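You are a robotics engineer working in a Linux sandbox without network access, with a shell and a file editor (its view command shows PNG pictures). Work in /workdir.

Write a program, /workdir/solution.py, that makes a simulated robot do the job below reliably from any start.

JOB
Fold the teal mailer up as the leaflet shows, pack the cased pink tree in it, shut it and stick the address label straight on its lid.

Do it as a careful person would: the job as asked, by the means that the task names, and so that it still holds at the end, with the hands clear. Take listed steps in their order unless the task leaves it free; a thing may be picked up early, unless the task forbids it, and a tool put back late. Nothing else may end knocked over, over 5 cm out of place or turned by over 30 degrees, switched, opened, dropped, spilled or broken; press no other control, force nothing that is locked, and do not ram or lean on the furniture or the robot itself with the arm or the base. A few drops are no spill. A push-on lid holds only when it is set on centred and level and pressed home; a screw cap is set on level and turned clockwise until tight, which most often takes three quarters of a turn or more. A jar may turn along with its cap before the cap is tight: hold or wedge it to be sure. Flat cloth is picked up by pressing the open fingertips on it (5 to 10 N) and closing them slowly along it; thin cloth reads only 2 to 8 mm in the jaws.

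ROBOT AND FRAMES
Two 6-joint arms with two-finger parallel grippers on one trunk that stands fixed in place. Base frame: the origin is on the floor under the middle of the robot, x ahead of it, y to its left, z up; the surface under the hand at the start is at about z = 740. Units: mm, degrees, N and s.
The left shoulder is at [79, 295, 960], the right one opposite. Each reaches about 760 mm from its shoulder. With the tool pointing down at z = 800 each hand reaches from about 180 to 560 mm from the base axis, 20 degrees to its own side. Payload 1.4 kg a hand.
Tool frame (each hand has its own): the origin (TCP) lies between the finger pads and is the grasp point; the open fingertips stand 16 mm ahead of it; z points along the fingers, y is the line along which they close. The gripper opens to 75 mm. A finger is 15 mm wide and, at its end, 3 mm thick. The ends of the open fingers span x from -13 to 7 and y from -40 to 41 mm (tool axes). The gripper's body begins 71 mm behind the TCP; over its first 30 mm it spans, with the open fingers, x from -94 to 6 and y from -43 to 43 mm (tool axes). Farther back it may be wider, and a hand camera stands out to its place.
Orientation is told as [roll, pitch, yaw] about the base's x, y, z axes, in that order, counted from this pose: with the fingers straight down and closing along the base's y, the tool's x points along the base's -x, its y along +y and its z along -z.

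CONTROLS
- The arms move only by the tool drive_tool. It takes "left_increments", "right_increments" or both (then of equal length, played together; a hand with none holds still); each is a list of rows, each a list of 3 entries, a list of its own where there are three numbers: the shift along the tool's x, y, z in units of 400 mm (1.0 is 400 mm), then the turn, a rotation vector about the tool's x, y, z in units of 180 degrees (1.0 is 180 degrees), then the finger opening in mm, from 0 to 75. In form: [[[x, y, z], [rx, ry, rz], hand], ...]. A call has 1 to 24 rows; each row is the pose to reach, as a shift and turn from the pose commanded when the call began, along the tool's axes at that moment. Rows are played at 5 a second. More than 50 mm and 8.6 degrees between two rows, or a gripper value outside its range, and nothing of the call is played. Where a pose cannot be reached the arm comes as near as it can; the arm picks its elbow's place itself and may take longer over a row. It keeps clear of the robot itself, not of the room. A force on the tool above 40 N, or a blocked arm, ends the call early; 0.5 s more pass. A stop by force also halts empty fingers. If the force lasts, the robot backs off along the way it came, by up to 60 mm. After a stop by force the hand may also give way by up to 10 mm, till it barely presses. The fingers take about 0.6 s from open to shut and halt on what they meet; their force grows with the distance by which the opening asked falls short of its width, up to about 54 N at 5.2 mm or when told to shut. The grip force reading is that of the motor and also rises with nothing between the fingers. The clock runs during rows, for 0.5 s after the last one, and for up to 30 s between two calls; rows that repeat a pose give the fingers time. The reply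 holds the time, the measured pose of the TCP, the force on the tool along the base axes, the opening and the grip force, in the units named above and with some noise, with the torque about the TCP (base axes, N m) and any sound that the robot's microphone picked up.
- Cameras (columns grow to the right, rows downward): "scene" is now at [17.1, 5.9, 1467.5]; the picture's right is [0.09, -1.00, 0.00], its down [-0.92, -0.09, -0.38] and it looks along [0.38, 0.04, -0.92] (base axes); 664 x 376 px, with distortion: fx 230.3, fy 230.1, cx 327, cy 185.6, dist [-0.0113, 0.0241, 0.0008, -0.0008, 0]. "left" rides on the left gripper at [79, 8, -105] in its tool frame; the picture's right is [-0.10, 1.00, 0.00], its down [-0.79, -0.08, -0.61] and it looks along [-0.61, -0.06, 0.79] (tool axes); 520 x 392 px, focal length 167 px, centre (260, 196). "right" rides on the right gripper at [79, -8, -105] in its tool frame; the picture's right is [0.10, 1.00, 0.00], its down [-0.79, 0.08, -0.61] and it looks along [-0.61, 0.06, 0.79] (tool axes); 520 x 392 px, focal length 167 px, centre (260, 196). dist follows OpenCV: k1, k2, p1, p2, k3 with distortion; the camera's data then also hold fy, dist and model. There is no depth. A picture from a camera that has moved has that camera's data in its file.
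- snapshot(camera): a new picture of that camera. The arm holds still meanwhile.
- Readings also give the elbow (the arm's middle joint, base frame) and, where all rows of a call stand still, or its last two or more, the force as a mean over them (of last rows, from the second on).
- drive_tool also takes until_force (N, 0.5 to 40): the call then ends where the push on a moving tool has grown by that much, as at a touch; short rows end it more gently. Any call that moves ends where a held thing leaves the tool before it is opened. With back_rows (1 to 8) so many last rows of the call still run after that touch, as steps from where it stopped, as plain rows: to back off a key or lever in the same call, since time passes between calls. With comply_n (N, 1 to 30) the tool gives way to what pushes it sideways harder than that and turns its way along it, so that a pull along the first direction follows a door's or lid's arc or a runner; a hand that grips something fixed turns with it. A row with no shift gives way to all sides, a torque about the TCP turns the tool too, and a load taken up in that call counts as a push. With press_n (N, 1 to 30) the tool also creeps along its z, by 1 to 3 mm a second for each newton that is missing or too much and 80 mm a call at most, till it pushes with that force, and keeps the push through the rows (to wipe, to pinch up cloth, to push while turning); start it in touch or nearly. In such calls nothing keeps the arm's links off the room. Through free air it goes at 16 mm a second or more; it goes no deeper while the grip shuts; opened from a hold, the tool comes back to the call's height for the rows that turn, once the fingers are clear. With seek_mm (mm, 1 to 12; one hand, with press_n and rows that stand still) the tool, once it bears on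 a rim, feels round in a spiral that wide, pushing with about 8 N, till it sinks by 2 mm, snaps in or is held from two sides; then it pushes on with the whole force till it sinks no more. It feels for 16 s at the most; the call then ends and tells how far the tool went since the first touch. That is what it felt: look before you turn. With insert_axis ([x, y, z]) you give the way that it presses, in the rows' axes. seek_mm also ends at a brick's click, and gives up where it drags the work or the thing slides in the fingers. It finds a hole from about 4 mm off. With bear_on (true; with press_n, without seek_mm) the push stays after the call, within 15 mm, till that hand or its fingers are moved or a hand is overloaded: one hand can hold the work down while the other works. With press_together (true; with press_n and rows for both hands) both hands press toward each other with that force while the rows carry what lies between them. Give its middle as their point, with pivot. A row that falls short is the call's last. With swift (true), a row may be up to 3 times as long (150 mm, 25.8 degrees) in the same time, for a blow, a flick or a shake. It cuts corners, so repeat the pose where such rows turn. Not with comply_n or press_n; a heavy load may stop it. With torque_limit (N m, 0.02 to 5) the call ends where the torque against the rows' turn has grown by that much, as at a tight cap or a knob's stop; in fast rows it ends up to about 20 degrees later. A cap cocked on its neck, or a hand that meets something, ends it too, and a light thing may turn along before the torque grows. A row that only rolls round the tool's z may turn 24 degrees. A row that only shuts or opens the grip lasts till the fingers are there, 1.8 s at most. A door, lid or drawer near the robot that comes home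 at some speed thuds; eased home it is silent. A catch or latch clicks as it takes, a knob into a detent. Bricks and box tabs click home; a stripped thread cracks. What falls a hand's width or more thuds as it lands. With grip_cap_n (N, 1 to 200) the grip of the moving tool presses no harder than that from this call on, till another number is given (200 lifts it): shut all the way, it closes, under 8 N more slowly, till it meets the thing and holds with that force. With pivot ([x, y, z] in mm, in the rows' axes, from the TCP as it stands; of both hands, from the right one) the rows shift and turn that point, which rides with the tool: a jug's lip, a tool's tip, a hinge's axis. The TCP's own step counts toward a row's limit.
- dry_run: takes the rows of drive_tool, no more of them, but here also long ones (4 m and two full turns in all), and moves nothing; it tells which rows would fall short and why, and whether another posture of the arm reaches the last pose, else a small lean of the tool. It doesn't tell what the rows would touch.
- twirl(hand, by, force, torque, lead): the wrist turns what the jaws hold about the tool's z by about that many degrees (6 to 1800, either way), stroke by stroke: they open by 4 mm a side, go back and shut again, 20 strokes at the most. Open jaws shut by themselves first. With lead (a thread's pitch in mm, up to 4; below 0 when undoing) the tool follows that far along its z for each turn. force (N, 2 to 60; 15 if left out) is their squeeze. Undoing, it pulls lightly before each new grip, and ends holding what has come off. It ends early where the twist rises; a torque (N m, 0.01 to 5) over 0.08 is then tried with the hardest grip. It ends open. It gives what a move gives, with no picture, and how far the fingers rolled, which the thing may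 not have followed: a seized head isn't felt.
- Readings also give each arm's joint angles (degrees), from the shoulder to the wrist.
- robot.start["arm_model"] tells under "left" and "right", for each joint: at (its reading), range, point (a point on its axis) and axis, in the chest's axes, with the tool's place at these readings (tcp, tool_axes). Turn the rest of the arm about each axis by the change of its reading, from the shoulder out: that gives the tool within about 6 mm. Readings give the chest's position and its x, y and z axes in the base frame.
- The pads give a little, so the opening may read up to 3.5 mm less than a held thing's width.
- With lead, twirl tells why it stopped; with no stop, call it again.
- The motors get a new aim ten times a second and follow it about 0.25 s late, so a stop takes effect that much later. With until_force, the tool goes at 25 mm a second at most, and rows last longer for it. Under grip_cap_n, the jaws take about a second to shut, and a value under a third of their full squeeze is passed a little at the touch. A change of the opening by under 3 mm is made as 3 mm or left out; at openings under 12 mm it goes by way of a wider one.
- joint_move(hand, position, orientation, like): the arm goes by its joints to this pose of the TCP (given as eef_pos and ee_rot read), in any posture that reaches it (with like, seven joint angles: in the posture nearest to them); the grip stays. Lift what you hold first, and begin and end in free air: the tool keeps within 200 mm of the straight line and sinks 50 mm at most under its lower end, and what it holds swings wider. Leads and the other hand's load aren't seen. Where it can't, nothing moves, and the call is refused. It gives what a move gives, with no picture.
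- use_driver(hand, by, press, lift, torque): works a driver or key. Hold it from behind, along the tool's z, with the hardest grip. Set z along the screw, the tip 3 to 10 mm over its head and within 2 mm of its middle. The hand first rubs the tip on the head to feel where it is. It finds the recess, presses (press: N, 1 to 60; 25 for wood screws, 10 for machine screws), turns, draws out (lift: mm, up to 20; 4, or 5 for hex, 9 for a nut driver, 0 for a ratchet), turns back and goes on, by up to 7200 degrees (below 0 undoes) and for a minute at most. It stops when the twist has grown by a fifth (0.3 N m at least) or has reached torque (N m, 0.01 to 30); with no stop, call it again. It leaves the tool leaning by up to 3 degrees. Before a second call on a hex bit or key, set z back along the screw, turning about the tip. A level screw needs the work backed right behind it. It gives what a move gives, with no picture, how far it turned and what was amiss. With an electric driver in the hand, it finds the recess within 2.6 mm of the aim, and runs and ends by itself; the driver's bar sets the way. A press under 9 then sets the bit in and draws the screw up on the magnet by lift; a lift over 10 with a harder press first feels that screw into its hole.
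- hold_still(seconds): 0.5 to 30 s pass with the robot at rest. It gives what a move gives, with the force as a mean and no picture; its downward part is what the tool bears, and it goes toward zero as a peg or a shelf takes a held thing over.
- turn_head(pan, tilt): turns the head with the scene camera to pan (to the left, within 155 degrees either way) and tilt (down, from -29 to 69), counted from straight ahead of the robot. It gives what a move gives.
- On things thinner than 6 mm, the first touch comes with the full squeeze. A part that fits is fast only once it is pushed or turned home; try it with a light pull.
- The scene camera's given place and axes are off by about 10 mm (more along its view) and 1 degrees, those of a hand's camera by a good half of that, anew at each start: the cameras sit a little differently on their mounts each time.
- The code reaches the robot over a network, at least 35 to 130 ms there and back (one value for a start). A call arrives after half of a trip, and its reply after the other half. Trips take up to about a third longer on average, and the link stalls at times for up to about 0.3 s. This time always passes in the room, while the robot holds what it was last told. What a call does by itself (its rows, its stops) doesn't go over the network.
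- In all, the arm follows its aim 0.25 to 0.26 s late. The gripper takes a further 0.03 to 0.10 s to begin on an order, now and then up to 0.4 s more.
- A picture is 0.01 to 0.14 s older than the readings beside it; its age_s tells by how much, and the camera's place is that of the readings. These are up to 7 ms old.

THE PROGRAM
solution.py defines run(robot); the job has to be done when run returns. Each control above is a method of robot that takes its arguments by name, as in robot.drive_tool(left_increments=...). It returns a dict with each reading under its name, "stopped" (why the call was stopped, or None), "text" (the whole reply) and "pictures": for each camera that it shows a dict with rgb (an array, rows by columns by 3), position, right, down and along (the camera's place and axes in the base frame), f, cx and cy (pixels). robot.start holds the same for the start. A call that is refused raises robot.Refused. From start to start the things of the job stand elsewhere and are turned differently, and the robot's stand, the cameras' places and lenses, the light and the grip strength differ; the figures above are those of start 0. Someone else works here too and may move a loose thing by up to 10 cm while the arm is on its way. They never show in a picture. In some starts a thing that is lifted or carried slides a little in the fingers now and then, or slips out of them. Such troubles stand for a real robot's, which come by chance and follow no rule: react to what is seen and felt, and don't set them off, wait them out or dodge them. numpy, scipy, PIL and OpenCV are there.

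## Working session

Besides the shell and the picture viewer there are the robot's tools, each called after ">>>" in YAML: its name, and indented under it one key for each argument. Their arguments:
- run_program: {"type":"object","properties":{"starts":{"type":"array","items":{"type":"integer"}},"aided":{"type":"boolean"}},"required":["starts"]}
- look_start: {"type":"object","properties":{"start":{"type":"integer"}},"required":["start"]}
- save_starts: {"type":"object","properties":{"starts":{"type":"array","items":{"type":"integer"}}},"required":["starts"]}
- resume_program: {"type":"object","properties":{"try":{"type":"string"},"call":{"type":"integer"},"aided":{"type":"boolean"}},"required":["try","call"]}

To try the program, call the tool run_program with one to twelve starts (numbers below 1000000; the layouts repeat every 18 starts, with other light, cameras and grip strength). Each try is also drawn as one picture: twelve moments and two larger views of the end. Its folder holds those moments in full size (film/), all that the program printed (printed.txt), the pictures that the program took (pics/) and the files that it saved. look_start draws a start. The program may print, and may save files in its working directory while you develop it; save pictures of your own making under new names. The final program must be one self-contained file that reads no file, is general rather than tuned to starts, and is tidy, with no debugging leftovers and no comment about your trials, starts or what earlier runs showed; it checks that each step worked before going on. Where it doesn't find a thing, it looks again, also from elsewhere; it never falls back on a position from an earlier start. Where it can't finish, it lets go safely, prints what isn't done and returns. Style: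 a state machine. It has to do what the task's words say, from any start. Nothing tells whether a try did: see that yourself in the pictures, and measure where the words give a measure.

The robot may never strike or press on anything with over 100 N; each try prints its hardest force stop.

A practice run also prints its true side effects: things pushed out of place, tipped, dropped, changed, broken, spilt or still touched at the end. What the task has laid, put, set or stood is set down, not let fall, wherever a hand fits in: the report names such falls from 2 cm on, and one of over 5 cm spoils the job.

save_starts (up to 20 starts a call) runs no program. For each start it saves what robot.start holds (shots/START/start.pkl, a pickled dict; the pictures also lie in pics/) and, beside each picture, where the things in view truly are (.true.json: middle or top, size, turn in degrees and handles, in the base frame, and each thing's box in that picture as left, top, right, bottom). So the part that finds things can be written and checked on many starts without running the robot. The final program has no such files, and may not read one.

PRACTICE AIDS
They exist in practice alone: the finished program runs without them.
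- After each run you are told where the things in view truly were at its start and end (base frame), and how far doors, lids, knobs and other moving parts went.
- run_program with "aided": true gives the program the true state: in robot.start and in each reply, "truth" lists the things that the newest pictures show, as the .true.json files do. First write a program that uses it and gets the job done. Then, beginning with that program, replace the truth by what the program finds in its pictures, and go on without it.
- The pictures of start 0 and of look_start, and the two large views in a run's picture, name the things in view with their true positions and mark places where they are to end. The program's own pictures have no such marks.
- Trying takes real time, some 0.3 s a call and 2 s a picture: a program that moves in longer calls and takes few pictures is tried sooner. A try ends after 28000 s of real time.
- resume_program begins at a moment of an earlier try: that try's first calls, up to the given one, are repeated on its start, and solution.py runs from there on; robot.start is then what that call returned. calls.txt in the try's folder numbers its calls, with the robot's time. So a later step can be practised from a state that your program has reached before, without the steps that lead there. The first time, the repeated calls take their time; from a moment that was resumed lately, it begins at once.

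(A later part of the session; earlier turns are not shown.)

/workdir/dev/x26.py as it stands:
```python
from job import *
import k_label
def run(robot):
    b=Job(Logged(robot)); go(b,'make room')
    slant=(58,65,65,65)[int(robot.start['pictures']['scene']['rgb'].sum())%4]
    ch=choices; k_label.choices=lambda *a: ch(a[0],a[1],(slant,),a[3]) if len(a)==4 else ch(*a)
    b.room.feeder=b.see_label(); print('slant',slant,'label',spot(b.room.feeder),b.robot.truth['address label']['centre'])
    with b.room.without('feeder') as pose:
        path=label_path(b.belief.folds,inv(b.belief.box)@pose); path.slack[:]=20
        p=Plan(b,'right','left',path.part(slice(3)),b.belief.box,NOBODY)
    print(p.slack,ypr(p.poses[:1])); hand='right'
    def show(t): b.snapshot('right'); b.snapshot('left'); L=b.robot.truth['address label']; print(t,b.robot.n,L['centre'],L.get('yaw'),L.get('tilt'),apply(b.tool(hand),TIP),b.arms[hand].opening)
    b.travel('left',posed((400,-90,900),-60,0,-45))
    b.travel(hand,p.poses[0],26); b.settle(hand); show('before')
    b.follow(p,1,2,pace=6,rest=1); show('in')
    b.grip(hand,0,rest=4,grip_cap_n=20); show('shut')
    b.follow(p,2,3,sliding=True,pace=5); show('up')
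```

```bash
cd /workdir/src; cat j_mover.py i_case.py; cat ../dev/job.py ../dev/build.py
```

```text
from itertools import chain, product
from h_hands import *

# ---------------------------------------------------------------------------
# Bringing the mailer to where the hands can work on it
# ---------------------------------------------------------------------------

SPACING = np.array([20.0, 20.0, 10.0])
LATTICE = (np.arange(240, 521, SPACING[0]), np.arange(-160, 321, SPACING[1]), np.arange(-180, 180, SPACING[2]))
SPOTS = grid(*LATTICE)
BOXES = on_table(*SPOTS.T)
EFFORT = np.array([1, 1, 2.5])   # mm of a fingertip's way for a mm or a degree of the mailer's
DRAG_POINTS = np.array([(0, 115, CARD), (0, -115, CARD), (-25, 0, CARD), (175, 50, CARD), (175, -50, CARD)])


def difference(spots, start):
    d = spots - start
    return vec(d[..., 0], d[..., 1], wrap(d[..., 2]))


def lattice_links():
    """Pairs of neighbouring spots."""
    index = np.arange(len(SPOTS)).reshape([len(axis) for axis in LATTICE])
    pairs = np.vstack([np.c_[index.ravel(), np.roll(index, step, (0, 1, 2)).ravel()]
                       for step in grid(*3 * [(-1, 0, 1)]).astype(int) if step.any()])
    return pairs[(abs(difference(SPOTS[pairs[:, 0]], SPOTS[pairs[:, 1]])) <= SPACING).all(1)]


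LINKS = lattice_links()


class Option:
    """One way to share a job out: a path for one hand, and makers of paths on which the other could hold the mailer."""

    def __init__(self, hand, side, path, folds, holds=()):
        self.hand, self.side, self.path, self.needs_hold = hand, side, path, bool(holds)
        self.mirror, self.folds, self.makers = SAME_SIDE[OTHER[hand]], folds, holds
        self.sweep = Sweep(path.folds[:, SAME_SIDE[side]][:, self.mirror])

    @cached_property
    def holds(self):
        return [hold for make in self.makers if (hold := make(self.folds[self.mirror], self.sweep))]

    def headroom(self, body, boxes):
        """How far the moving card stays from the plate and the things on the table."""
        points = carry(boxes @ MIRROR[OTHER[self.hand]], self.sweep.points[::-8, ::6].reshape(-1, 3))
        return np.minimum(beyond(PLATE, points), body.room.obstacles(points)).min(-1, initial=99) - 5

    def leeway(self, body, boxes):
        room, other = self.path.leeway(body, self.hand, self.side, boxes), OTHER[self.hand]
        for i in np.flatnonzero(room > 0):
            room[i] = min(room[i], self.headroom(body, boxes[i]))
        held = np.full(len(boxes), 0.0 if self.needs_hold else 12.0)
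        for hold in self.holds:
            short = held < np.minimum(room, 5)
            held[short] = np.maximum(held[short], hold.leeway(body, other, other, boxes[short]))
        return np.minimum(room, held)


class Mover(Hands):
    def overview(self):
        """A picture of the scene with both hands out of the way, and its camera's pose."""
        self.park_both()
        view = self.snapshot('scene')
        return view, self.camera('scene', view)

    def review(self, guesses=()):
        """Look at the mailer, and search the table if it is not where it should be."""
        view, camera = self.overview()
        views = {'scene': view, **{hand: self.snapshot(hand) for hand in SIDE}}
        if not self.look(guesses=guesses, views=views).good:
            found = find_mailer(view, camera, self.belief.folds, self.both_arms(), spot(self.belief.box), 60)
            self.belief.expect_box(found, 8, 4)
            if not self.look(guesses=guesses, views=views).good:
                raise Trouble('the mailer is not to be made out')

    def free_round(self, boxes, folds):
        """How far the mailer at these poses is from other things, or from tipping off the table."""
        points = apply(folded(folds)[RIM_PANEL[::5]], RIM[::5])
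        support = carry(boxes, grid((-25, 25), (-60, 60), [0]))[..., 0].min(-1) - self.room.edge
        parts = (carry(part, points) for part in np.array_split(boxes, 1 + len(boxes) // 1000))
        things = [np.minimum(self.room.obstacles(part), beyond(PLATE, part)).min(-1) for part in parts]
        return np.minimum(np.concatenate(things), support)

    def routes(self):
        """Room round the mailer at each spot, the cost of getting there, and the spot before."""
        free = self.free_round(BOXES, self.belief.folds)
        toll = 1 + 4 * np.exp(-np.maximum(free, -12) / 8) + 1e3 * (free < -8)
        near = norm(difference(SPOTS, spot(self.belief.box)) * EFFORT)
        first = np.flatnonzero(near < near.min() + 20)
        lengths = np.r_[norm(difference(*SPOTS[LINKS.T]) * EFFORT), near[first] + 1]
        sources, targets = np.r_[LINKS[:, 0], 0 * first + len(SPOTS)], np.r_[LINKS[:, 1], first]
        graph = csr_array((lengths * toll[targets], (sources, targets)), 2 * (len(SPOTS) + 1,))
        cost, before = csgraph.dijkstra(graph, indices=len(SPOTS), return_predecessors=True)
        return free, cost[:-1], before

    def route(self, goal, before):
        """Poses from the present one to a spot, smoothed and evenly spaced."""
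        steps = [goal]
        while before[steps[0]] < len(SPOTS):
            steps.insert(0, before[steps[0]])
        spots = np.vstack([spot(self.belief.box), SPOTS[steps]])
        spots[:, 2] = np.unwrap(spots[:, 2], period=360)
        spots[1:-1] = (spots[:-2] + 2 * spots[1:-1] + spots[2:]) / 4
        way = np.r_[0, np.cumsum(norm(np.diff(spots, axis=0) * EFFORT))]
        marks = np.linspace(0, way[-1], int(way[-1] / 35) + 2)
        return on_table(*[np.interp(marks, way, column) for column in spots.T])

    def drag_plans(self, boxes):
        """Plans for a fingertip of each hand on the flat card, well apart, or None."""
        folds, stages = self.belief.folds, np.array([blend(boxes[0], box, 1 / FOLLOWED) for box in (boxes[0], *boxes)])
        tips = carry(boxes, DRAG_POINTS)
        flat = (abs(DRAG_POINTS[:, 0]) < 59) | (self.belief.fold('back') < 4)
        usable = np.flatnonzero(flat & (tips[..., 0].min(0) > self.room.edge + 15))
        awkward = abs(tips[..., 0] - 400).max(0)
        pairs = [(a, b) for a in usable for b in usable if (tips[:, a, 1] - tips[:, b, 1]).min() > 50]
        pairs.sort(key=lambda p: awkward[list(p)].sum() - 1.5 * norm(DRAG_POINTS[p[0]] - DRAG_POINTS[p[1]]))
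        for pair in pairs[:4]:
            plans, others = [], NOBODY
            for hand, point in zip(SIDE, DRAG_POINTS[list(pair)]):
                path = hold_path(folds, [point], ('bottom', 'lid', 'left outer', 'right outer'), 7, 42, len(boxes))
                plans.append(Plan(self, hand, 'left', path, stages, others))
                if plans[-1].slack < 0:
                    break
                others = plans[-1].balls()
            else:
                return plans

    def steer_plan(self, boxes):
        plans = [Plan(self, hand, hand, handle_path(self.folds(hand), len(boxes)), np.concatenate([boxes[:1], boxes]),
                      self.balls(OTHER[hand])) for hand in SIDE]
        return min((plan for plan in plans if plan.slack >= 0), key=lambda plan: plan.cost, default=None)

    def advance(self, boxes):
        """Move the mailer along as much of a route as the hands can follow in one go; tells if that was all of it."""
        upright = self.belief.fold('front') > 60
        for count in range(min(len(boxes), 12 if upright else 5), 1, -1):
            plans = (self.steer_plan if upright else self.drag_plans)(boxes[:count])
            if plans:
                (self.steer if upright else self.drag)(plans, boxes[1:count])
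                return count == len(boxes)
        raise Trouble('no hand can move the mailer')

    def bring(self, goal):
        """Move the mailer to a spot of the lattice, or as near as a few goes bring it."""
        for _ in range(9):
            arrived = self.advance(self.route(goal, self.routes()[2]))
            self.review()
            if arrived and norm(difference(SPOTS[goal], spot(self.belief.box)) * EFFORT) < 18:
                return

    def cast(self, options, box, tolerance):
        """A plan for the working hand, with one for its holder where the option asks for it, or None.
        The holder makes way for the worker if it can, else the worker for the holder."""
        plans = [(Plan(self, option.hand, option.side, option.path, box,
                       NOBODY if option.needs_hold else self.balls(OTHER[option.hand])), option)
                 for option in options if option.headroom(self, box) >= tolerance]
        plans = sorted((pair for pair in plans if pair[0].slack >= tolerance), key=lambda pair: pair[0].cost)
        for worker_yields, (plan, option) in product((False, True), plans):
            if not option.needs_hold:
                return plan
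            hand, worker = OTHER[plan.hand], NOBODY if worker_yields else joined(plan.balls())
            for path in option.holds:
                holder = Plan(self, hand, hand, path, box, (len(path.gaps) - 1) * [NOBODY] + [worker])
                if holder.slack >= tolerance:
                    work = Plan(self, plan.hand, plan.side, plan.path, box, holder.balls()[-1]) if worker_yields else plan
                    if work.slack >= tolerance:
                        work.holder = holder
                        return work

    def ill_luck(self, spots):
        """How often the present job has failed at about these spots."""
        return sum(np.exp(-(norm(difference(spots, bad) * EFFORT) / 60) ** 2) for bad in self.mishaps)

    def best_spot(self, options, later):
        """A spot that suits these options, and as many of the jobs that follow as can share it."""
        free, cost, _ = self.routes()
        spots = np.flatnonzero((free > 8) & (cost < 5e3) & (abs(SPOTS[:, 2]) <= 60))
        rooms = [np.full(len(SPOTS), 99.0)]
        for job in chain([options], later):
            room = np.full(len(SPOTS), -99.0)
            room[spots] = np.max([option.leeway(self, BOXES[spots]) for option in job], 0)
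            spots = spots[room[spots] > 1]
            if not len(spots):
                break
            rooms.append(np.minimum(rooms[-1], room))
        merit = np.sum([np.where(room > 1, 6 + np.minimum(room, 12) / len(rooms), 0) for room in rooms[1:]], 0) - cost / 60
        merit -= 20 * self.ill_luck(SPOTS)
        merit[(rooms[1:] or [0 * cost])[0] <= 1] = -np.inf
        for tolerance in (0, -2):
            left = merit.copy()
            for _ in range(min(100, np.isfinite(merit).sum())):
                goal = left.argmax()
                if self.cast(options, BOXES[goal], tolerance):
                    return goal
                left -= 4 * np.exp(-(norm(difference(SPOTS, SPOTS[goal]) * EFFORT) / 45) ** 2)
                left[goal] = -np.inf
        raise Trouble('there is no place where the hands can do it')

    def arrange(self, options, later=()):
        """A plan for a job; the mailer is first moved if it does not lie well for any of the options,
        or if the job keeps failing where it lies."""
        if self.ill_luck(spot(self.belief.box)) > 1.5:
            self.bring(self.best_spot(options(), later))
        for tolerance in (-0.5, -2, -2.5):
            plan = self.cast(options(), self.belief.box, tolerance)
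            if plan:
                return plan
            self.bring(self.best_spot(options(), later))
        raise Trouble('the mailer does not come to lie where the hands can do it')
from j_mover import *

# ---------------------------------------------------------------------------
# Fetching things, and moving the tree's case
# ---------------------------------------------------------------------------

CASE_BALLS = np.c_[grid((-35, -12, 12, 35), (-10, 10), (18, 24)), np.full(16, 18)]
WORK_CENTRE, HANDY = np.array([380, 50]), np.array([450, 280])


class CaseHandler(Mover):
    def see(self, name, camera):
        view = self.snapshot(camera)
        return FINDERS[name](view, self.camera(camera, view))

    def see_case(self, hand, believed):
        """The case's pose, from a hand that is over it, or None."""
        view = self.snapshot(hand)
        near = spot(believed) + grid(*2 * [np.arange(-100, 101, 5)], np.arange(-30, 31, 6))
        return TREE_NEARBY.find(Tints(view), self.camera(hand, view), near, (5, 5, 6))

    def seek(self, name):
        """Find a thing with the scene camera, or else from above with the hands; tells if it was found."""
        pose = FINDERS[name](*self.overview())
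        for hand, s in SIDE.items():
            for x, y in ((520, 300), (480, 120), (380, 400)):
                if pose is None:
                    with suppress(Trouble):
                        self.travel(hand, posed((x, s * y, 930), pitch=-25), 75)
                        pose = self.see(name, hand)
            self.park(hand)
        setattr(self.room, name, pose)
        return pose is not None

    def errand(self, name, make):
        """The best plan to fetch a thing along the path that `make` gives for its pose, or None."""
        box = self.belief.box
        with self.room.without(name, 3 * len(self.mishaps)) as pose:
            path = make(self.belief.folds, inv(box) @ pose)
            return self.cast([Option(hand, 'left', path, self.belief.folds) for hand in SIDE], box, -2)

    def deliveries(self, name, make, count, folds):
        """Options for the end of an errand, by those ways on which its first `count` stages can be done."""
        box, options = self.belief.box, []
        with self.room.without(name, 3 * len(self.mishaps)) as pose:
            path = make(folds, inv(box) @ pose)
            for hand in SIDE:
                taking, leaving = path.part(slice(count)), path.part(slice(count, None))
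                leaving.slack[:, Plan(self, hand, 'left', taking, box, NOBODY).slacks < -1] = -99
                options.append(Option(hand, 'left', leaving, folds))
        return options

    def case_plan(self, target):
        return self.errand('tree', lambda folds, origin: case_path(folds, origin, inv(self.belief.box) @ target))

    def remoteness(self, places):
        """How far the case at these poses is from where the work is done."""
        return norm(carry(places, outline(54, 30, 20, 5))[..., :2] - WORK_CENTRE).min(-1)

    def lay_bys(self):
        """Free places for the case that are easy to get at, those farthest from the work first."""
        places = on_table(*grid(np.arange(self.room.edge + 45, 660, 15), np.arange(100, 420, 15), np.arange(0, 180, 15)).T)
        rim = carry(places, np.vstack([outline(54, 30, 20, 5), outline(22, 48, 20, 3)]))
        card = card_distance(self.belief.box @ folded(self.belief.folds), rim).min(0)
        with self.room.without('tree'):
            free = np.minimum(self.room.obstacles(rim), card - 10).min(1)
            overhead = self.room.obstacles(apply(places, (0, 0, 190)))
        order = np.argsort(-np.minimum(self.remoteness(places), 380) - np.minimum(free, 40))
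        order = order[(free[order] > 12) & (overhead[order] > 100) & (rim[order, :, 0].min(1) > self.room.edge + 12)]
        holds = places[order, None] @ posed((0, 0, 25), *choices((0, 180), (-30, 0, 30)), at=PAD)
        return places[order[joint_margin(self.belief.joints('left', holds)).max(1) > 8]]

    def set_aside(self, places):
        """Move the case to one of the first of these places, if a hand can."""
        for place in places[:200:5]:
            if self.case_plan(place):
                self.move_case(place)
                self.review()
                return

    def move_case(self, target):
        """Pick the case up where it is seen to lie, and set it down at a pose."""
        for _ in range(4):
            plan, believed = self.case_plan(target), self.room.tree
            if plan is None:
                raise Trouble('no hand can move the case')
            hand, arm = plan.hand, self.arms[plan.hand]
            self.park(OTHER[hand])
            self.travel(hand, plan.poses[0], 75)
            self.settle(hand, within=3)
            seen = self.see_case(hand, believed)
            if seen is not None and norm(spot(inv(believed) @ seen)) < 20:
                self.room.tree = seen
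                break
            self.shunned.append(plan.local[1])
            if not self.seek('tree'):
                raise Trouble('the case is gone')
        else:
            raise Trouble('the case is not where it was')
        grasp, put = self.room.tree @ inv(believed) @ plan.poses[1], plan.poses[2]
        self.go(hand, [grasp @ shift(0, 0, -45), grasp], pace=12, rest=1)
        self.grip(hand, 0, rest=6, grip_cap_n=18)
        if not 35 < arm.opening < 66:
            raise Trouble('the fingers have missed the case')
        self.room.tree, arm.held = None, np.c_[carry(inv(put) @ target, CASE_BALLS[:, :3]), CASE_BALLS[:, 3]]
        try:
            self.go(hand, shift(0, 0, 20) @ grasp, pace=10)
            self.set_down(hand, put)
        except Trouble:
            if arm.opening > 35:
                self.set_down(hand, grasp)
            raise
        finally:
            arm.held = arm.held[:0]
        self.room.tree = target

    def set_down(self, hand, pose):
        self.travel(hand, shift(0, 0, 20) @ pose)
        self.settle(hand, shift(0, 0, 8) @ pose)
        self.go(hand, pose, force=pressing(2), pace=5, rest=1)
        self.go(hand, self.tool(hand))
        self.grip(hand, 63, rest=3, grip_cap_n=200)
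        self.go(hand, shift(0, 0, 75) @ pose)
"logging wrapper round the whole job"
from h import *
import h, l_job, traceback, resource
from l_job import *
VERB[0]=0
def ypr(M): return Rotation.from_matrix((M@DOWN)[...,:3,:3]).as_euler('ZXY',degrees=True)[...,[0,2,1]].round().astype(int).tolist()
def mock(b): return getattr(b.robot.r,'mock',0) is True
def wrapm(cls,name,post=None,pre=None):
    f=getattr(cls,name)
    def g(s,*a,**k):
        t=time.time()
        if pre: pre(s,*a)
        r=f(s,*a,**k)
        if post: post(s,r,time.time()-t,*a)
        return r
    setattr(cls,name,g)
wrapm(Mover,'best_spot',lambda s,r,t,*a:print('  spot',SPOTS[r],f'{t:.0f}s'))
wrapm(Mover,'arrange',lambda s,p,t,*a:print('  use',p.hand[0]+p.side[0],f'{p.slack:.0f}',ypr(p.local[[1,-1]]),*(('hold',p.holder.path.touching[0],int(p.holder.path.gaps[0]),f'{p.holder.slack:.0f}') if p.holder else ()),'at',spot(s.belief.box).round(),f'{t:.0f}s'))
wrapm(Mover,'advance',lambda s,r,t,B:print('  advance',s.robot.n,len(B),r,spot(s.belief.box).round(),f'{t:.0f}s'))
wrapm(CaseHandler,'move_case',lambda s,r,t,P:print('  case to',spot(P).round(),s.robot.truth.get('cased pink tree',{}).get('centre')))
def wrench(b,h,point):
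    "force and moment that the tool exerts at a point, from the joints' deflection"
    a=b.arms[h]; L=levers(h,a.q,apply(forward(h,a.q),point)); L2=[levers(h,a.q,apply(forward(h,a.q),point)+1000*e)-L for e in np.eye(3)]
    return np.linalg.solve(np.c_[L,np.stack([L2[1][:,2],L2[2][:,0],L2[0][:,1]],1)],a.load)
def fm(v,d=0): return ' '.join(f'{x:.{d}f}' for x in v)
def st(b,h):
    at=b.arms[h].contact; I=inv(b.belief.box); M=I@b.tool(h); A=I@b.aim(h); w=wrench(b,h,at); R=I[:3,:3]
    return f"{b.robot.n} {h[0]} [{fm(apply(M,at),1)}] err [{fm(apply(M,at)-apply(A,at),1)}] rot [{fm(rotvec(M@inv(A)))}] F [{fm(R@w[:3])}] gap {b.arms[h].gap:.0f}>{b.arms[h].opening} {b.robot.last[h+'_grasp_force']:.0f}N"
def log(*a):
    with open('log.txt','a') as f: print(*a,file=f)
_play=Body.play; WATCH=[]; ECHO=[0]
def play(s,tracks,*a,**k):
    fr=sys._getframe(1); names=[]
    while fr and len(names)<2:
        if fr.f_code.co_name not in ('go','move','trace','grip','follow','braced','g','<lambda>'): names.append(fr.f_code.co_name)
        fr=fr.f_back
    try: return _play(s,tracks,*a,**k)
    finally:
        if not mock(s):
            for h in tracks:
                t=st(s,h)+' '+'<'.join(names); log(t)
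                if ECHO[0] and names[0] not in('travel','settle'): print(t)
            if names[0] not in('travel','settle'):
                for c in WATCH: s.snapshot(c)
Body.play=play
def spy(b,hand,point,direction,dist=(90,130,170),avoid=None):
    "put a hand where its camera sees a point of the mailer from about a direction"
    P=apply(b.belief.box,point); D=unit(b.belief.box[:3,:3]@np.array(direction,float)); rng=np.random.default_rng(0); N=40000
    d=unit(D+.35*rng.normal(size=(N,3))); T=posed((0,0,0),rng.uniform(-180,180,N),rng.uniform(-75,75,N),rng.uniform(-75,75,N))
    C=T@b.arms[hand].mount; r=rng.choice(dist,N); T=shift(P+d*r[:,None]-C[:,:3,3])@T; C=T@b.arms[hand].mount
    u=apply(inv(C),P); x,y=u[:,0]/u[:,2],u[:,1]/u[:,2]; q=b.belief.joints(hand,T)
    k=np.flatnonzero((u[:,2]>0)&(abs(x)<1.2)&(y>-.95)&(y<.6)&((y<-.3)|(abs(x)>.7))&(joint_margin(q)>4))
    cl=b.clearance(hand,q[k],75).min(-1)
    if avoid: cl=np.minimum(cl,(ball_distance(b.belief.balls(hand,q[k],75)[0],*avoid)-RADII).min(-1)-10)
    k=k[cl>12]; k=k[np.argmax(d[k]@D-r[k]/1000)]; print('spy',d[k]@D,r[k]); b.travel(hand,T[k],75)
def line(b):
    R=b.robot; T=R.truth; B=b.belief; out=[]
    tru={short(n):t['now'] for n,t in T.items() if 'now' in t and n in R.fresh}
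    for p,a,l in zip(PANELS,B.folds,B.locked):
        n=short(p.name); t=tru.get(n); old=SEEN.get(n,(0,0))
        if abs(a-old[0])>3 or t is not None and abs(t-old[1])>3: out.append(f"{n} {'?' if t is None else round(t)}/{a:.0f}"); SEEN[n]=(a,old[1] if t is None else t)
    m=T.get('teal mailer') if 'teal mailer' in R.fresh else None
    return ' '.join(out)+(f" | box {m['centre'][0]:.0f} {m['centre'][1]:.0f} {wrap(m['yaw']+90):.0f}"+(f" TILT {m['tilt']}" if m['tilt']>1 else '') if m else ' |')+' est '+' '.join(f'{v:.0f}' for v in spot(B.box))
SEEN={}; STOP=[None]
class Halt(BaseException): pass
def logged(state):
    w=state.work
    def g(b):
        if state.name==STOP[0]: save(b); raise Halt
        n,t=b.robot.n,time.time(); save(b); r='TROUBLE'
        try: r=w(b); return r
        finally:
            log('##',b.robot.n,state.name,r)
            if b.robot.n>n or r is not True: print(f'{n}-{b.robot.n} [{b.index}] {state.name}: {r} |',line(b),f'{time.time()-t:.0f}s {resource.getrusage(0).ru_maxrss>>10}M',flush=True)
    state.work=g
for s in STATES: logged(s)
def save(b):
    if mock(b): return
    R=b.robot; b.robot=None; pickle.dump(b,open(f'ck{R.n}.pkl','wb')); b.robot=R
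def go(b,stop=None):
    STOP[0]=stop
    try: b.run()
    except Halt: print('halt',b.robot.n)
def resume(robot,run,n,index=None,stop=None):
    b=ready(robot,run,n,index); go(b,stop); return b
def ready(robot,run,n,index=None):
    b=load(robot,run,n)
    if run<'096': B=b.belief; B.anchor=B.anchor@nudge(B.x[B.BOX]); B.x[B.BOX]=0
    if not isinstance(b,Job): b.__class__=Job; b.failures=Counter(); b.doubts=[]
    b.failures=Counter(); b.clicked=getattr(b,'clicked',False); b.shunned=[]; b.mishaps=[]; b.redo=set()
    if not hasattr(b.belief,'locked'): b.belief.locked=np.arange(len(PANELS))==0
    for s in SIDE: b.belief.locked[INDEX[s+' top']]=True
    for a in b.arms.values(): a.held=getattr(a,'held',np.zeros((0,4)))
    if getattr(b,'room',None) is None:
        _,name,v,_,_=pickle.load(open(glob.glob(f'/workdir/runs/{run}/scene1.pkl')[0],'rb')); b.room=Room(v,b.camera(name,v))
    if index is not None: b.index=index if isinstance(index,int) else [s.name for s in STATES].index(index)
    if mock(b):
        b.see=lambda n,c:b.room.tree; b.see_case=lambda h,P:P; b.seek=lambda n:True; b.see_label=lambda:b.room.feeder
        b.packed=lambda:b.room.tree is None or norm((inv(b.belief.box)@b.room.tree)[:2,3])<20
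        b.label_on_lid=lambda c=iter([False]+9*[True]):b.park_both() or next(c)
        f=Hands.close_side; 
        for s in STATES:
            if getattr(s,'act',None) is f: s.act=lambda j,p:f(j,p) or setattr(j,'clicked',True) or True
    return b
def run(robot): go(Job(Logged(robot)))
"join the sources into one self-contained solution.py"
import re,sys
ORDER='a_geom b_mailer c_sight d_belief dd_room e_body f_plan g_paths h_hands j_mover i_case k_label l_job'.split()
imports,parts=set(),[]
for m in ORDER:
    lines=open(f'/workdir/src/{m}.py').read().split('\n')
    body=[]
    for l in lines:
        if re.match(r'(import|from) ',l):
            if l.split()[1] not in ORDER: imports.add(l)
        else: body.append(l)
    parts.append('\n'.join(body).strip('\n'))
def merged(ls):
    plain=sorted(l for l in ls if l.startswith('import')); froms={}
    for l in ls:
        if l.startswith('from'):
            m,n=re.match(r'from (\S+) import (.*)',l).groups(); froms.setdefault(m,set()).update(n.split(', '))
    return plain+[f"from {m} import {', '.join(sorted(n))}" for m,n in sorted(froms.items())]
third=[l for l in imports if re.search(r'cv2|numpy|scipy',l)]
head=open('/workdir/src/head.txt').read().strip('\n')
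text=head+'\n\n'+'\n'.join(merged(imports-set(third)))+'\n\n'+'\n'.join(merged(third))+'\n\n'+'\n\n\n'.join(parts)+'\n'
open(sys.argv[1] if len(sys.argv)>1 else '/workdir/solution.py','w').write(text); print(len(text.split('\n')),'lines')
```

```bash
cd /workdir; ls runs/107_start27 | head -30; ls runs/107_start27 | wc -l; ls runs/107_start27/pics | head; ls runs/107_start27/pics | wc -l; head -c 1500 runs/107_start27/calls.txt; echo; cat dev/h.py; df -h /workdir | tail -1
```

```text
calls.txt
ck0.pkl
ck1034.pkl
ck1072.pkl
ck1110.pkl
ck1147.pkl
ck1168.pkl
ck118.pkl
ck1198.pkl
ck1233.pkl
ck148.pkl
ck16.pkl
ck176.pkl
ck205.pkl
ck234.pkl
ck263.pkl
ck355.pkl
ck389.pkl
ck406.pkl
ck457.pkl
ck47.pkl
ck493.pkl
ck538.pkl
ck565.pkl
ck613.pkl
ck640.pkl
ck65.pkl
ck677.pkl
ck728.pkl
ck809.pkl
350
000_left.json
000_left.png
000_right.json
000_right.png
000_scene.json
000_scene.png
003_left.json
003_left.png
006_left.json
006_left.png
512
1 2.1 s drive_tool
2 3.9 s drive_tool
3 3.9 s snapshot
4 5.7 s drive_tool
5 5.8 s snapshot
6 7.4 s drive_tool
7 7.5 s snapshot
8 9.8 s drive_tool
9 12.2 s drive_tool
10 13.9 s drive_tool
11 14.0 s snapshot
12 15.6 s drive_tool
13 15.6 s snapshot
14 17.6 s drive_tool
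15 17.7 s snapshot
16 20.0 s drive_tool
17 20.1 s snapshot
18 26.5 s drive_tool
19 26.5 s snapshot
20 29.1 s drive_tool
21 29.2 s snapshot
22 31.4 s drive_tool
23 31.5 s snapshot
24 35.4 s drive_tool
25 35.5 s snapshot
26 38.3 s drive_tool
27 38.3 s snapshot
28 41.9 s drive_tool
29 42.0 s snapshot
30 45.6 s drive_tool
31 48.8 s drive_tool
32 48.8 s snapshot
33 51.7 s drive_tool
34 51.7 s snapshot
35 54.2 s drive_tool
36 54.2 s snapshot
37 58.0 s drive_tool
38 58.1 s snapshot
39 60.9 s drive_tool
40 60.9 s snapshot
41 64.5 s drive_tool
42 64.6 s snapshot
43 68.6 s drive_tool
44 68.7 s snapshot
45 68.8 s snapshot
46 68.9 s snapshot
47 69.7 s snapshot
48 75.4 s drive_tool
49 76.4 s drive_tool
50 76.5 s snapshot
51 79.9 s drive_tool
52 83.5 s drive_tool
53 84.6 s drive_tool
54 88.6 s drive_tool
55 89.6 s drive_tool
56 90.6 s drive_tool
57 91.5 s drive_tool
58 92.7 s drive_tool
59 93.5 s drive_tool
60 95.0 s drive_tool
61 96.4 s drive_tool
62 99.2 s drive_tool
63 99.2 s snapshot
64 99.3 s snapshot
65 99.5 s snapshot
66 116.2 s drive_tool
67 120.0 s drive_tool
68 120.0 s snapshot
69 121.2 s drive_tool
70 122.1 s drive_tool
71 123.3 s drive_tool
72 125.0 s drive_tool
73 128.6 s drive_tool
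74 128.7 s snapshot
75 129.9 s d
"development harness: logging, checkpoints, truth"
import sys,pickle,os,time,glob,copy; sys.path[:0]=['/workdir/src','/workdir/dev']
from e_body import *
import e_body
np.set_printoptions(precision=1,suppress=True,linewidth=220)
class Logged:
    def __init__(s,robot,n=0): s.r=robot; s.n=n; s.start=robot.start; s.Refused=robot.Refused; s.truth={}; s.last=robot.start; s.note(robot.start); s.t0=time.time(); s.fresh=[]
    def note(s,r):
        s.fresh=[t['name'] for t in r.get('truth',[])]+(s.fresh if r.get('pictures') and s.__dict__.get('seen') else []); s.seen=bool(r.get('pictures'))
        for t in r.get('truth',[]): s.truth[t['name']]=t
    def __getattr__(s,k):
        f=getattr(s.r,k)
        def g(**a):
            s.n+=1; r=f(**a); s.note(r)
            if 'time_s' in r: s.last=r
            for l in r['text'].split('\n'):
                if any(w in l for w in('reach','sound','heard','click','thud')): print('  !!',s.n,l[:200])
            if r.get('stopped'): print('  STOP',s.n,r['stopped'])
            return r
        return g
def short(n): return n.replace('teal mailer ','').replace('left ','L').replace('right ','R').replace(' wall','').replace('wall ','').replace(' flap','').replace('lid wing','wing').replace('front ear','fear').replace('back ear','bear')
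def tr(b,tag=''):
    R=b.robot; T=R.truth; B=b.belief
    est={short(p.name):a for p,a in zip(PANELS,B.folds)}
    tru={short(n):(t['now'],n in R.fresh) for n,t in T.items() if 'now' in t}
    if ONLY: print(R.n,tag,'|',*[f"{n} {tru[n][0]:.0f}" for n in ONLY if n in tru],*([] if not (m:=T.get('teal mailer')) else [f"box {m['centre'][0]:.0f} {m['centre'][1]:.0f} {wrap(m['yaw']+90):.0f} t{m['tilt']}"])); return
    s=' '.join(f"{n} {tru[n][0]:.0f}/{a:.0f}" if tru.get(n,(0,0))[1] else f"{n} ?/{a:.0f}" for n,a in est.items() if max(abs(tru[n][0]) if tru.get(n,(0,0))[1] else 0,abs(a))>2.5)
    m=T.get('teal mailer') if 'teal mailer' in R.fresh else None
    print(R.n,tag,'|',s,'|',(f"box {m['centre']} {wrap(m['yaw']+90):.0f} tilt {m['tilt']}" if m else ''),'est',spot(B.box))
def tip(b,h,tag='',at=TIP):
    M=inv(b.belief.box)@b.tool(h); A=inv(b.belief.box)@b.aim(h); r=b.robot.last
    print(b.robot.n,tag,h[0],'tip',apply(M,at),'err',apply(M,at)-apply(A,at),'F',np.array(r.get(h+'_mean force',r[h+'_ft_force'])),'gap',r[h+'_finger_gap'],r[h+'_grasp_force'])
def draw(fit,z=2):
    ims=[]; k=0
    for r in fit.rims:
        im=cv2.resize(r.view.rgb[...,::-1].clip(0,255).astype(np.uint8),None,fx=z,fy=z,interpolation=cv2.INTER_CUBIC)
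        for u,g,l in zip(r.pixels,fit.agrees[k:],r.is_line): cv2.circle(im,tuple(int(v) for v in (u+.5)*z),1 if z>1 else 0,((255,255,255) if l else (0,255,255)) if g else (255,0,255) if l else (0,0,255),-1)
        k+=len(r.panel); ims.append(np.pad(im,((0,392*z-len(im)),(0,0),(0,0))))
    return np.hstack(ims)
_look=Body.look
def look(s,*cameras,guesses=(),views=None):
    R=s.robot
    if not isinstance(R,Logged): return _look(s,*cameras,guesses=guesses,views=views)
    if getattr(R.r,'mock',0) is True: return NoFit()
    views=views or {c:s.snapshot(c) for c in cameras}
    room=s.room; s.robot=s.room=None; pickle.dump((s,None,views,R.truth,R.fresh,list(guesses)),open(f'fit{R.n:03d}.pkl','wb')); s.robot=R; s.room=room
    t=time.process_time(); f=_look(s,guesses=guesses,views=views)
    cv2.imwrite(f'fit{R.n:03d}.jpg',draw(f))
    with open('log.txt','a') as o: print(R.n,'LOOK',*views,f'{f.share:.2f}',f.agrees.sum(),f'{time.process_time()-t:.1f}s',errs(s.belief,R.truth,R.fresh),file=o)
    if f.share<.6: print('   fit',R.n,*views,f'{f.share:.2f}',f.agrees.sum())
    return f
def errs(B,T,fresh,least=3):
    tru={short(n):t['now'] for n,t in T.items() if 'now' in t and n in fresh}
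    return ' '.join(f"{n} {'?' if t is None else round(t)}/{a:.0f}" for p,a in zip(PANELS,B.folds) for n in [short(p.name)] for t in [tru.get(n)] if max(abs(a),abs(t or 0))>least)+' box '+' '.join(f'{v:.0f}' for v in spot(B.box))
VERB=[1]
Body.look=look
def mark(b,tag=''):
    if getattr(b.robot.r,'mock',0) is True: return
    R=b.robot; b.robot=None; pickle.dump(b,open(f'ck{R.n}.pkl','wb')); b.robot=R; print('## mark',R.n,tag,f"t={R.last.get('time_s',0):.0f} real={time.time()-R.t0:.0f}")
def load(robot,run,n):
    f=glob.glob(f'/workdir/runs/{run}/ck{n}.pkl')+glob.glob(f'/workdir/runs/{run}/fit{n:03d}.pkl'); b=pickle.load(open(f[0],'rb'))
    if isinstance(b,tuple): b=b[0]
    b.robot=Logged(robot,n); return b
Arm.contact=TIP
class Refused(Exception): pass
class Mock:
    "perfectly tracking robot without pictures"
    Refused=Refused; mock=True; case=False
    def __init__(s): s.start=pickle.load(open('/workdir/shots/8/start.pkl','rb')); s.t=0; s.rows=[]; s.b=None; s.cmd={h:Arm(h,s.start).command for h in SIDE}; s.gap={h:75 for h in SIDE}
    def reply(s):
        r={'time_s':s.t,'stopped':None,'text':''}
        for h in SIDE:
            M=s.cmd[h]
            if s.b and norm(s.b.arms[h].force)>0: M=forward(h,s.b.arms[h].goal)
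            r.update({h+'_eef_pos':M[:3,3],h+'_ee_rot':Rotation.from_matrix((M@DOWN)[:3,:3]).as_euler('xyz',degrees=True),h+'_finger_gap':max(s.gap[h],50 if s.case else 2.2),h+'_ft_force':[0,0,0],h+'_grasp_force':0})
        return r
    def hold_still(s,seconds): s.t+=seconds; return s.reply()
    def turn_head(s,**k): return s.reply()
    def snapshot(s,camera):
        p=dict(s.start['pictures'][camera])
        if camera in SIDE:
            C=s.cmd[camera]@Arm(camera,s.start).given_mount; p.update(position=C[:3,3],right=C[:3,0],down=C[:3,1],along=C[:3,2])
        return {'pictures':{camera:p},'text':''}
    def drive_tool(s,**k):
        if 'grip_cap_n' in k: s.case=k['grip_cap_n'] in (18,14)
        for h in SIDE:
            R=k.get(h+'_increments')
            if not R: continue
            assert len(R)<=24
            M=np.array([s.cmd[h]@shift(np.array(r[0])*400)@spin(np.array(r[1])*180) for r in R]); q=inverse(h,M)
            c,rad=arm_balls(h,q,np.array([r[2] for r in R])); d=(off_trunk(c)-rad).min()
            if s.b:
                cl=s.b.clearance(h,s.b.arms[h].goal,R[-1][2])
                if cl[1:3].min()<-2 or cl[4]<-8: print('  MOCK clear',h,cl)
            if joint_margin(q).min()<1.5 or d<8: print('  MOCK limit',h,joint_margin(q).min().round(1),'plate',d.round(1),q[joint_margin(q).argmin()])
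            s.cmd[h]=M[-1]; s.gap[h]=R[-1][2]
        s.t+=.2*len(R or k.get('left_increments'))+.5; return s.reply()
class NoFit:
    share=1.;good=True;agrees=np.ones(99,bool);rims=None;change=np.zeros(23);gain=np.zeros((59,23));prior=spread=np.eye(23)
    def support(s,n): return 50,50
_load=load
def load(robot,run,n):
    b=_load(robot,run,n)
    if getattr(robot,'mock',0) is True: robot.b=b; robot.cmd={h:b.arms[h].command for h in SIDE}
    return b
def sol(mod): open('/workdir/solution.py','w').write(f"import sys; sys.path.insert(0,'/workdir/dev')\nfrom {mod} import run\n")
def upgrade(b,cls): b.__class__=cls; return b
def snap(b,tag=''): b.snapshot('scene'); tr(b,tag)
ONLY=[]

_vi=View.__init__
def vi(s,p): _vi(s,p); s.pic=p
View.__init__=vi
View.__getstate__=lambda s:{'pic':s.pic} if hasattr(s,'pic') else s.__dict__
View.__setstate__=lambda s,d:vi(s,d['pic']) if len(d)==1 else s.__dict__.update(d)
/dev/vda        252G  8.6G   73G  11% /
```

```bash
cd /workdir; python3 dev/rs.py 107 2>&1 | head -5; cat dev/rs.py; cat runs/107_start27/printed.txt | cut -c1-170
```

```text
== 107
Traceback (most recent call last):
  File "/workdir/dev/rs.py", line 5, in <module>
    for l in open(f'/workdir/runs/{d}/printed.txt'):
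             ~~~~^^^^^^^^^^^^^^^^^^^^^^^^^^^^^^^^^^
"compact run summary"
import sys,re,glob
for d in sys.argv[1:]:
    print('==',d)
    for l in open(f'/workdir/runs/{d}/printed.txt'):
        l=re.sub(r'\s+',' ',l.strip())
        if 'held thing left' in l or l.startswith(('advance','use','!!')) and 'reach' not in l and 'thud' not in l: continue
        m=re.match(r'(\d+)-(\d+) \[(\d+)\] (.*?): (\w+) \|(.*?)\|',l)
        if m: print(f'[{m[3]}]{m[1]}'+('' if m[5]=='True' else f' {m[5]}')+(m[6].rstrip() if m[5]!='True' or m[3] in('5','6','7','8','9','10','11','12') else ''),end='; ')
        else: print(l[:110],end='; ')
    print()
0-16 [0] find where the cameras sit: True |  | box 308 -2 19 est 0 0 0 15s 149M
16-47 [1] survey the table: True |  | box 308 -2 19 est 314 -4 18 48s 377M
  case to [620. 415.   0.] [605.0, 418.0, 760.0]
47-65 [2] make room: True |  | box 308 -2 19 est 315 -4 18 29s 377M
  spot [340. -40. -10.] 14s
  advance 85 4 True [337. -42.  -9.] 45s
  use ll 2 [[0, -1, -2], [0, -1, 47]] at [337. -43.  -9.] 67s
65-118 [3] lift the left edge: False |  | box 330 -44 -8 est 337 -46 -9 113s 457M
  use ll 2 [[0, -1, -2], [0, -1, 47]] at [337. -46.  -9.] 0s
  STOP 140 stopped in row 3 (left hand): the held thing left the tool; the commanded pose is now the measured one
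118-148 [3] lift the left edge: True | Linner ?/24 | box 329 -47 -8 est 336 -49 -9 56s 457M
  use rr 2 [[0, -1, 2], [0, -1, -47]] at [336. -49.  -9.] 0s
148-176 [4] lift the right edge: False |  | box 330 -47 -8 est 336 -49 -9 51s 457M
  use rr 2 [[0, -1, 2], [0, -1, -47]] at [336. -49.  -9.] 0s
176-205 [4] lift the right edge: True | Rinner 24/23 | box 330 -44 -8 est 337 -46 -9 53s 457M
  use rr 2 [[90, -1, -2], [90, -1, 47]] hold bottom 64 2 at [337. -46.  -9.] 1s
  !! 222 right hand out of reach, approached as far as the arm can: row 3 (row 3: the arm would meet the robot's body; short by 9.0 mm and 1.0 degrees)
205-222 [5] crease the front wall: TROUBLE | Linner 23/23 | box 330 -44 -8 est 336 -46 -9 27s 457M
crease the front wall: a move ended early: out of reach
  use rr 2 [[90, -17, -2], [90, -17, 47]] hold bottom 0 6 at [337. -46.  -9.] 2s
  !! 251 right hand out of reach, approached as far as the arm can: row 3 (row 3: the arm would meet the robot's body; short by 20.0 mm and 3.0 degrees)
234-251 [5] crease the front wall: TROUBLE |  | box 330 -44 -8 est 336 -46 -9 29s 457M
crease the front wall: a move ended early: out of reach
  spot [400. -40.  50.] 23s
  advance 288 7 False [328. -21.  27.] 74s
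  advance 311 4 True [405. -44.  50.] 40s
  use ll 2 [[-90, -1, 3], [-90, -1, -47]] hold bottom 0 6 at [405. -44.  50.] 154s
  STOP 345 stopped in row 4 (left hand): the held thing left the tool; the commanded pose is now the measured one
263-355 [5] crease the front wall: False | front ?/24 | box 400 -39 50 est 405 -42 49 267s 473M
  use ll 2 [[-90, -17, 3], [-90, -17, -47]] hold bottom 64 3 at [405. -42.  49.] 1s
355-389 [5] crease the front wall: True | front ?/51 | box 400 -38 50 est 405 -43 49 121s 473M
  use ll 18 [[-90, -25, 15], [-90, -25, 4]] at [405. -43.  49.] 0s
389-406 [6] raise the front wall: True | front ?/81 | box 402 -44 50 est 407 -48 49 73s 473M
  spot [320. 100. -10.] 19s
  advance 420 9 True [320. 100. -10.] 51s
  use ll 2 [[-86, -1, -2], [-86, -1, 47]] hold bottom 64 6 at [318. 101. -10.] 79s
406-457 [7] crease the back wall: True | back ?/14 | box 309 103 -9 est 318 101 -10 175s 473M
  use rr 4 [[28, -6, 61], [85, -64, 12]] hold bottom 0 6 at [318. 101. -10.] 2s
457-493 [8] raise the back wall: True | back ?/67 | box 303 103 -11 est 312 101 -12 123s 473M
  spot [360.   0.   0.] 14s
  advance 504 5 True [360.   0.   0.] 39s
  use ll 0 [[-30, -10, -60], [15, -10, -60]] hold bottom 64 6 at [361.   0.   0.] 65s
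493-538 [9] fold in the left back ear: True | back ?/63 Lbear ?/77 Rwing ?/4 | box 354 3 2 est 361 0 0 140s 473M
  use ll 0 [[90, 30, -30], [60, 20, -30]] hold bottom 64 6 at [361.   0.   0.] 2s
538-565 [10] fold in the left front ear: True | front ?/77 Lfear ?/81 | box 354 3 2 est 361 0 0 72s 473M
  spot [400.  40. -10.] 7s
  advance 579 3 True [400.  40. -10.] 41s
  use rr 0 [[30, 0, 60], [0, -20, 50]] hold bottom 64 6 at [400.  37. -10.] 60s
565-613 [11] fold in the right back ear: True | front ?/81 Rbear ?/79 | box 393 41 -9 est 400 36 -10 139s 473M
  use rr 1 [[135, 0, -30], [135, -40, -20]] hold bottom 64 6 at [400.  36. -10.] 2s
613-640 [12] fold in the right front ear: True | front ?/77 lid ?/-3 Rfear ?/77 Rwing ?/1 | box 393 41 -9 est 399 36 -10 104s 473M
  use ll 1 [[0, -22, -58], [0, -22, 2]] hold front 26 6 at [399.  36. -10.] 0s
640-677 [13] crease the top of the left side: True | front ?/82 Louter ?/21 Ltop 57/67 Linner 15/7 | box 392 40 -9 est 399 36 -10 197s 473M
  use ll 13 [[0, -30, -42], [0, -30, 0]] hold left back ear 26 2 at [399.  36. -10.] 0s
  STOP 703 stopped in row 2 (left hand): the held thing left the tool; the commanded pose is now the measured one
  !! 715 heard: click, click
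677-728 [14] close the left side: True | front ?/89 back ?/86 lid ?/1 Lfear ?/89 Lbear ?/89 Louter ?/90 Ltop 80/80 Linner ?/100 Rbear ?/92 Rinner ?/30 Rwing ?/5 | box 389
728-728 [15] press the left side home: True |  | box 389 56 -10 est 396 51 -10 0s 473M
  spot [400. -20. -10.] 6s
   fit 730 right 0.60 147
  advance 744 4 True [400. -20. -10.] 43s
  spot [460. 160.  30.] 2s
  advance 765 8 True [460. 160.  30.] 44s
  use rr 2 [[0, -28, 58], [0, -28, -2]] hold front 26 2 at [461. 160.  30.] 112s
728-809 [16] crease the top of the right side: True | lid ?/-2 Rfear ?/83 Rbear ?/76 Router ?/25 Rtop ?/67 Rinner ?/4 | box 449 156 30 est 459 153 29 326s 473M
  use rr 6 [[0, -40, 42], [0, -40, 0]] hold front 26 7 at [459. 153.  29.] 0s
809-836 [17] close the right side: TROUBLE | front 89/89 back 84/86 tuck ?/4 Louter 90/90 Linner 99/100 Rfear 87/88 Rbear 85/78 Router 62/27 Rtop 79/67 Rinner 31/-0 Rwing
close the right side: the side is jammed
  use rr 11 [[0, -30, 42], [0, -30, 0]] hold front 26 1 at [456. 145.  29.] 0s
845-873 [17] close the right side: TROUBLE | Lbear 90/89 Rbear 89/72 Router 89/45 Rtop 86/67 Rinner 19/7 Rwing 4/3 | box 445 148 30 est 454 144 29 102s 473M
close the right side: the side is jammed
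  spot [400. 100. -10.] 9s
  advance 900 5 True [400. 100. -10.] 56s
  use rr 16 [[0, -20, 42], [0, -20, 0]] hold front 26 2 at [401.  97. -10.] 78s
884-930 [17] close the right side: TROUBLE | Rfear 90/95 Router 90/53 | box 396 104 -9 est 404 100 -10 174s 473M
close the right side: the side is jammed
  use rr 14 [[0, -20, 42], [0, -20, 0]] hold front 26 0 at [406. 105. -11.] 0s
  !! 978 heard: click, click
941-990 [17] close the right side: True | Rfear ?/90 Rbear ?/90 Router ?/89 Rtop ?/80 Rinner ?/100 | box 397 102 -11 est 405 98 -12 180s 473M
990-990 [18] press the right side home: True |  | box 397 102 -11 est 405 98 -12 0s 473M
  spot [ 340. -100.   20.] 7s
  advance 1007 8 True [ 340. -100.   20.] 41s
  use ll 4 [[-90, -20, 0], [-90, -20, 0]] at [342. -97.  21.] 57s
  case to [342. -97. 111.] [337.0, -94.0, 763.0]
990-1034 [19] pack the tree: True | tuck ?/0 Rtop 80/80 | box 337 -94 22 est 342 -97 20 108s 473M
  use rr 0 [[30, -20, 10], [30, -20, 10]] hold lid 34 5 at [342. -97.  20.] 3s
1034-1072 [20] bend the tuck flap: True | tuck ?/70 | box 330 -97 21 est 335 -100 20 129s 473M
  use ll 2 [[15, 20, -60], [15, -20, -60]] hold tuck 30 6 at [ 335. -100.   20.] 2s
   fit 1110 scene left right 0.58 730
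1072-1110 [21] bend the left wing: True | Lwing ?/87 | box 342 -94 20 est 346 -99 19 121s 473M
  use rr 0 [[-75, 40, 20], [-105, 40, 20]] hold tuck 30 5 at [346. -99.  19.] 2s
   fit 1113 left 0.42 98
   fit 1147 scene left right 0.57 731
1110-1147 [22] bend the right wing: True | Rwing 89/87 | box 342 -94 19 est 347 -96 18 112s 473M
  spot [ 400. -100.   30.] 6s
   fit 1150 left 0.51 137
  advance 1164 3 True [ 400. -100.   30.] 40s
1147-1168 [23] line the mailer up: True |  | box 397 -97 31 est 402 -101 30 54s 473M
  use ll 13 [[-90, -40, -24], [-90, -40, 2]] at [ 402. -101.   30.] 0s
   fit 1171 left 0.53 112
1168-1198 [24] shut the lid: True | back ?/90 lid ?/91 tuck 85/89 Rinner 99/100 | box 399 -96 31 est 404 -101 30 70s 473M
1198-1233 [25] lay the label on the lid: True |  | box 400 -96 31 est 404 -101 30 88s 473M
1233-1259 [26] press the label down: True |  | est 405 -100 30 34s 473M
The mailer is folded, packed, shut and labelled.
```

```bash
cd /workdir; sed -i "/b.travel('left',posed((400,-90,900)/d" dev/x26.py; sed -i "s/b.snapshot('right'); b.snapshot('left');/b.snapshot('right'); b.snapshot('scene');/" dev/x26.py; cat dev/x26.py | tail -8; cat solution.py; grep LOOK runs/107_start27/log.txt | grep -o '[0-9.]*s ' | tr -d 's' | paste -sd+ | bc; tail -1 runs/107_start27/calls.txt
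```

```text
        path=label_path(b.belief.folds,inv(b.belief.box)@pose); path.slack[:]=20
        p=Plan(b,'right','left',path.part(slice(3)),b.belief.box,NOBODY)
    print(p.slack,ypr(p.poses[:1])); hand='right'
    def show(t): b.snapshot('right'); b.snapshot('scene'); L=b.robot.truth['address label']; print(t,b.robot.n,L['centre'],L.get('yaw'),L.get('tilt'),apply(b.tool(hand),TIP),b.arms[hand].opening)
    b.travel(hand,p.poses[0],26); b.settle(hand); show('before')
    b.follow(p,1,2,pace=6,rest=1); show('in')
    b.grip(hand,0,rest=4,grip_cap_n=20); show('shut')
    b.follow(p,2,3,sliding=True,pace=5); show('up')
import sys; sys.path.insert(0,'/workdir/dev')
from x26 import run
1259 2269.4 s snapshotbash: bc: command not found
```

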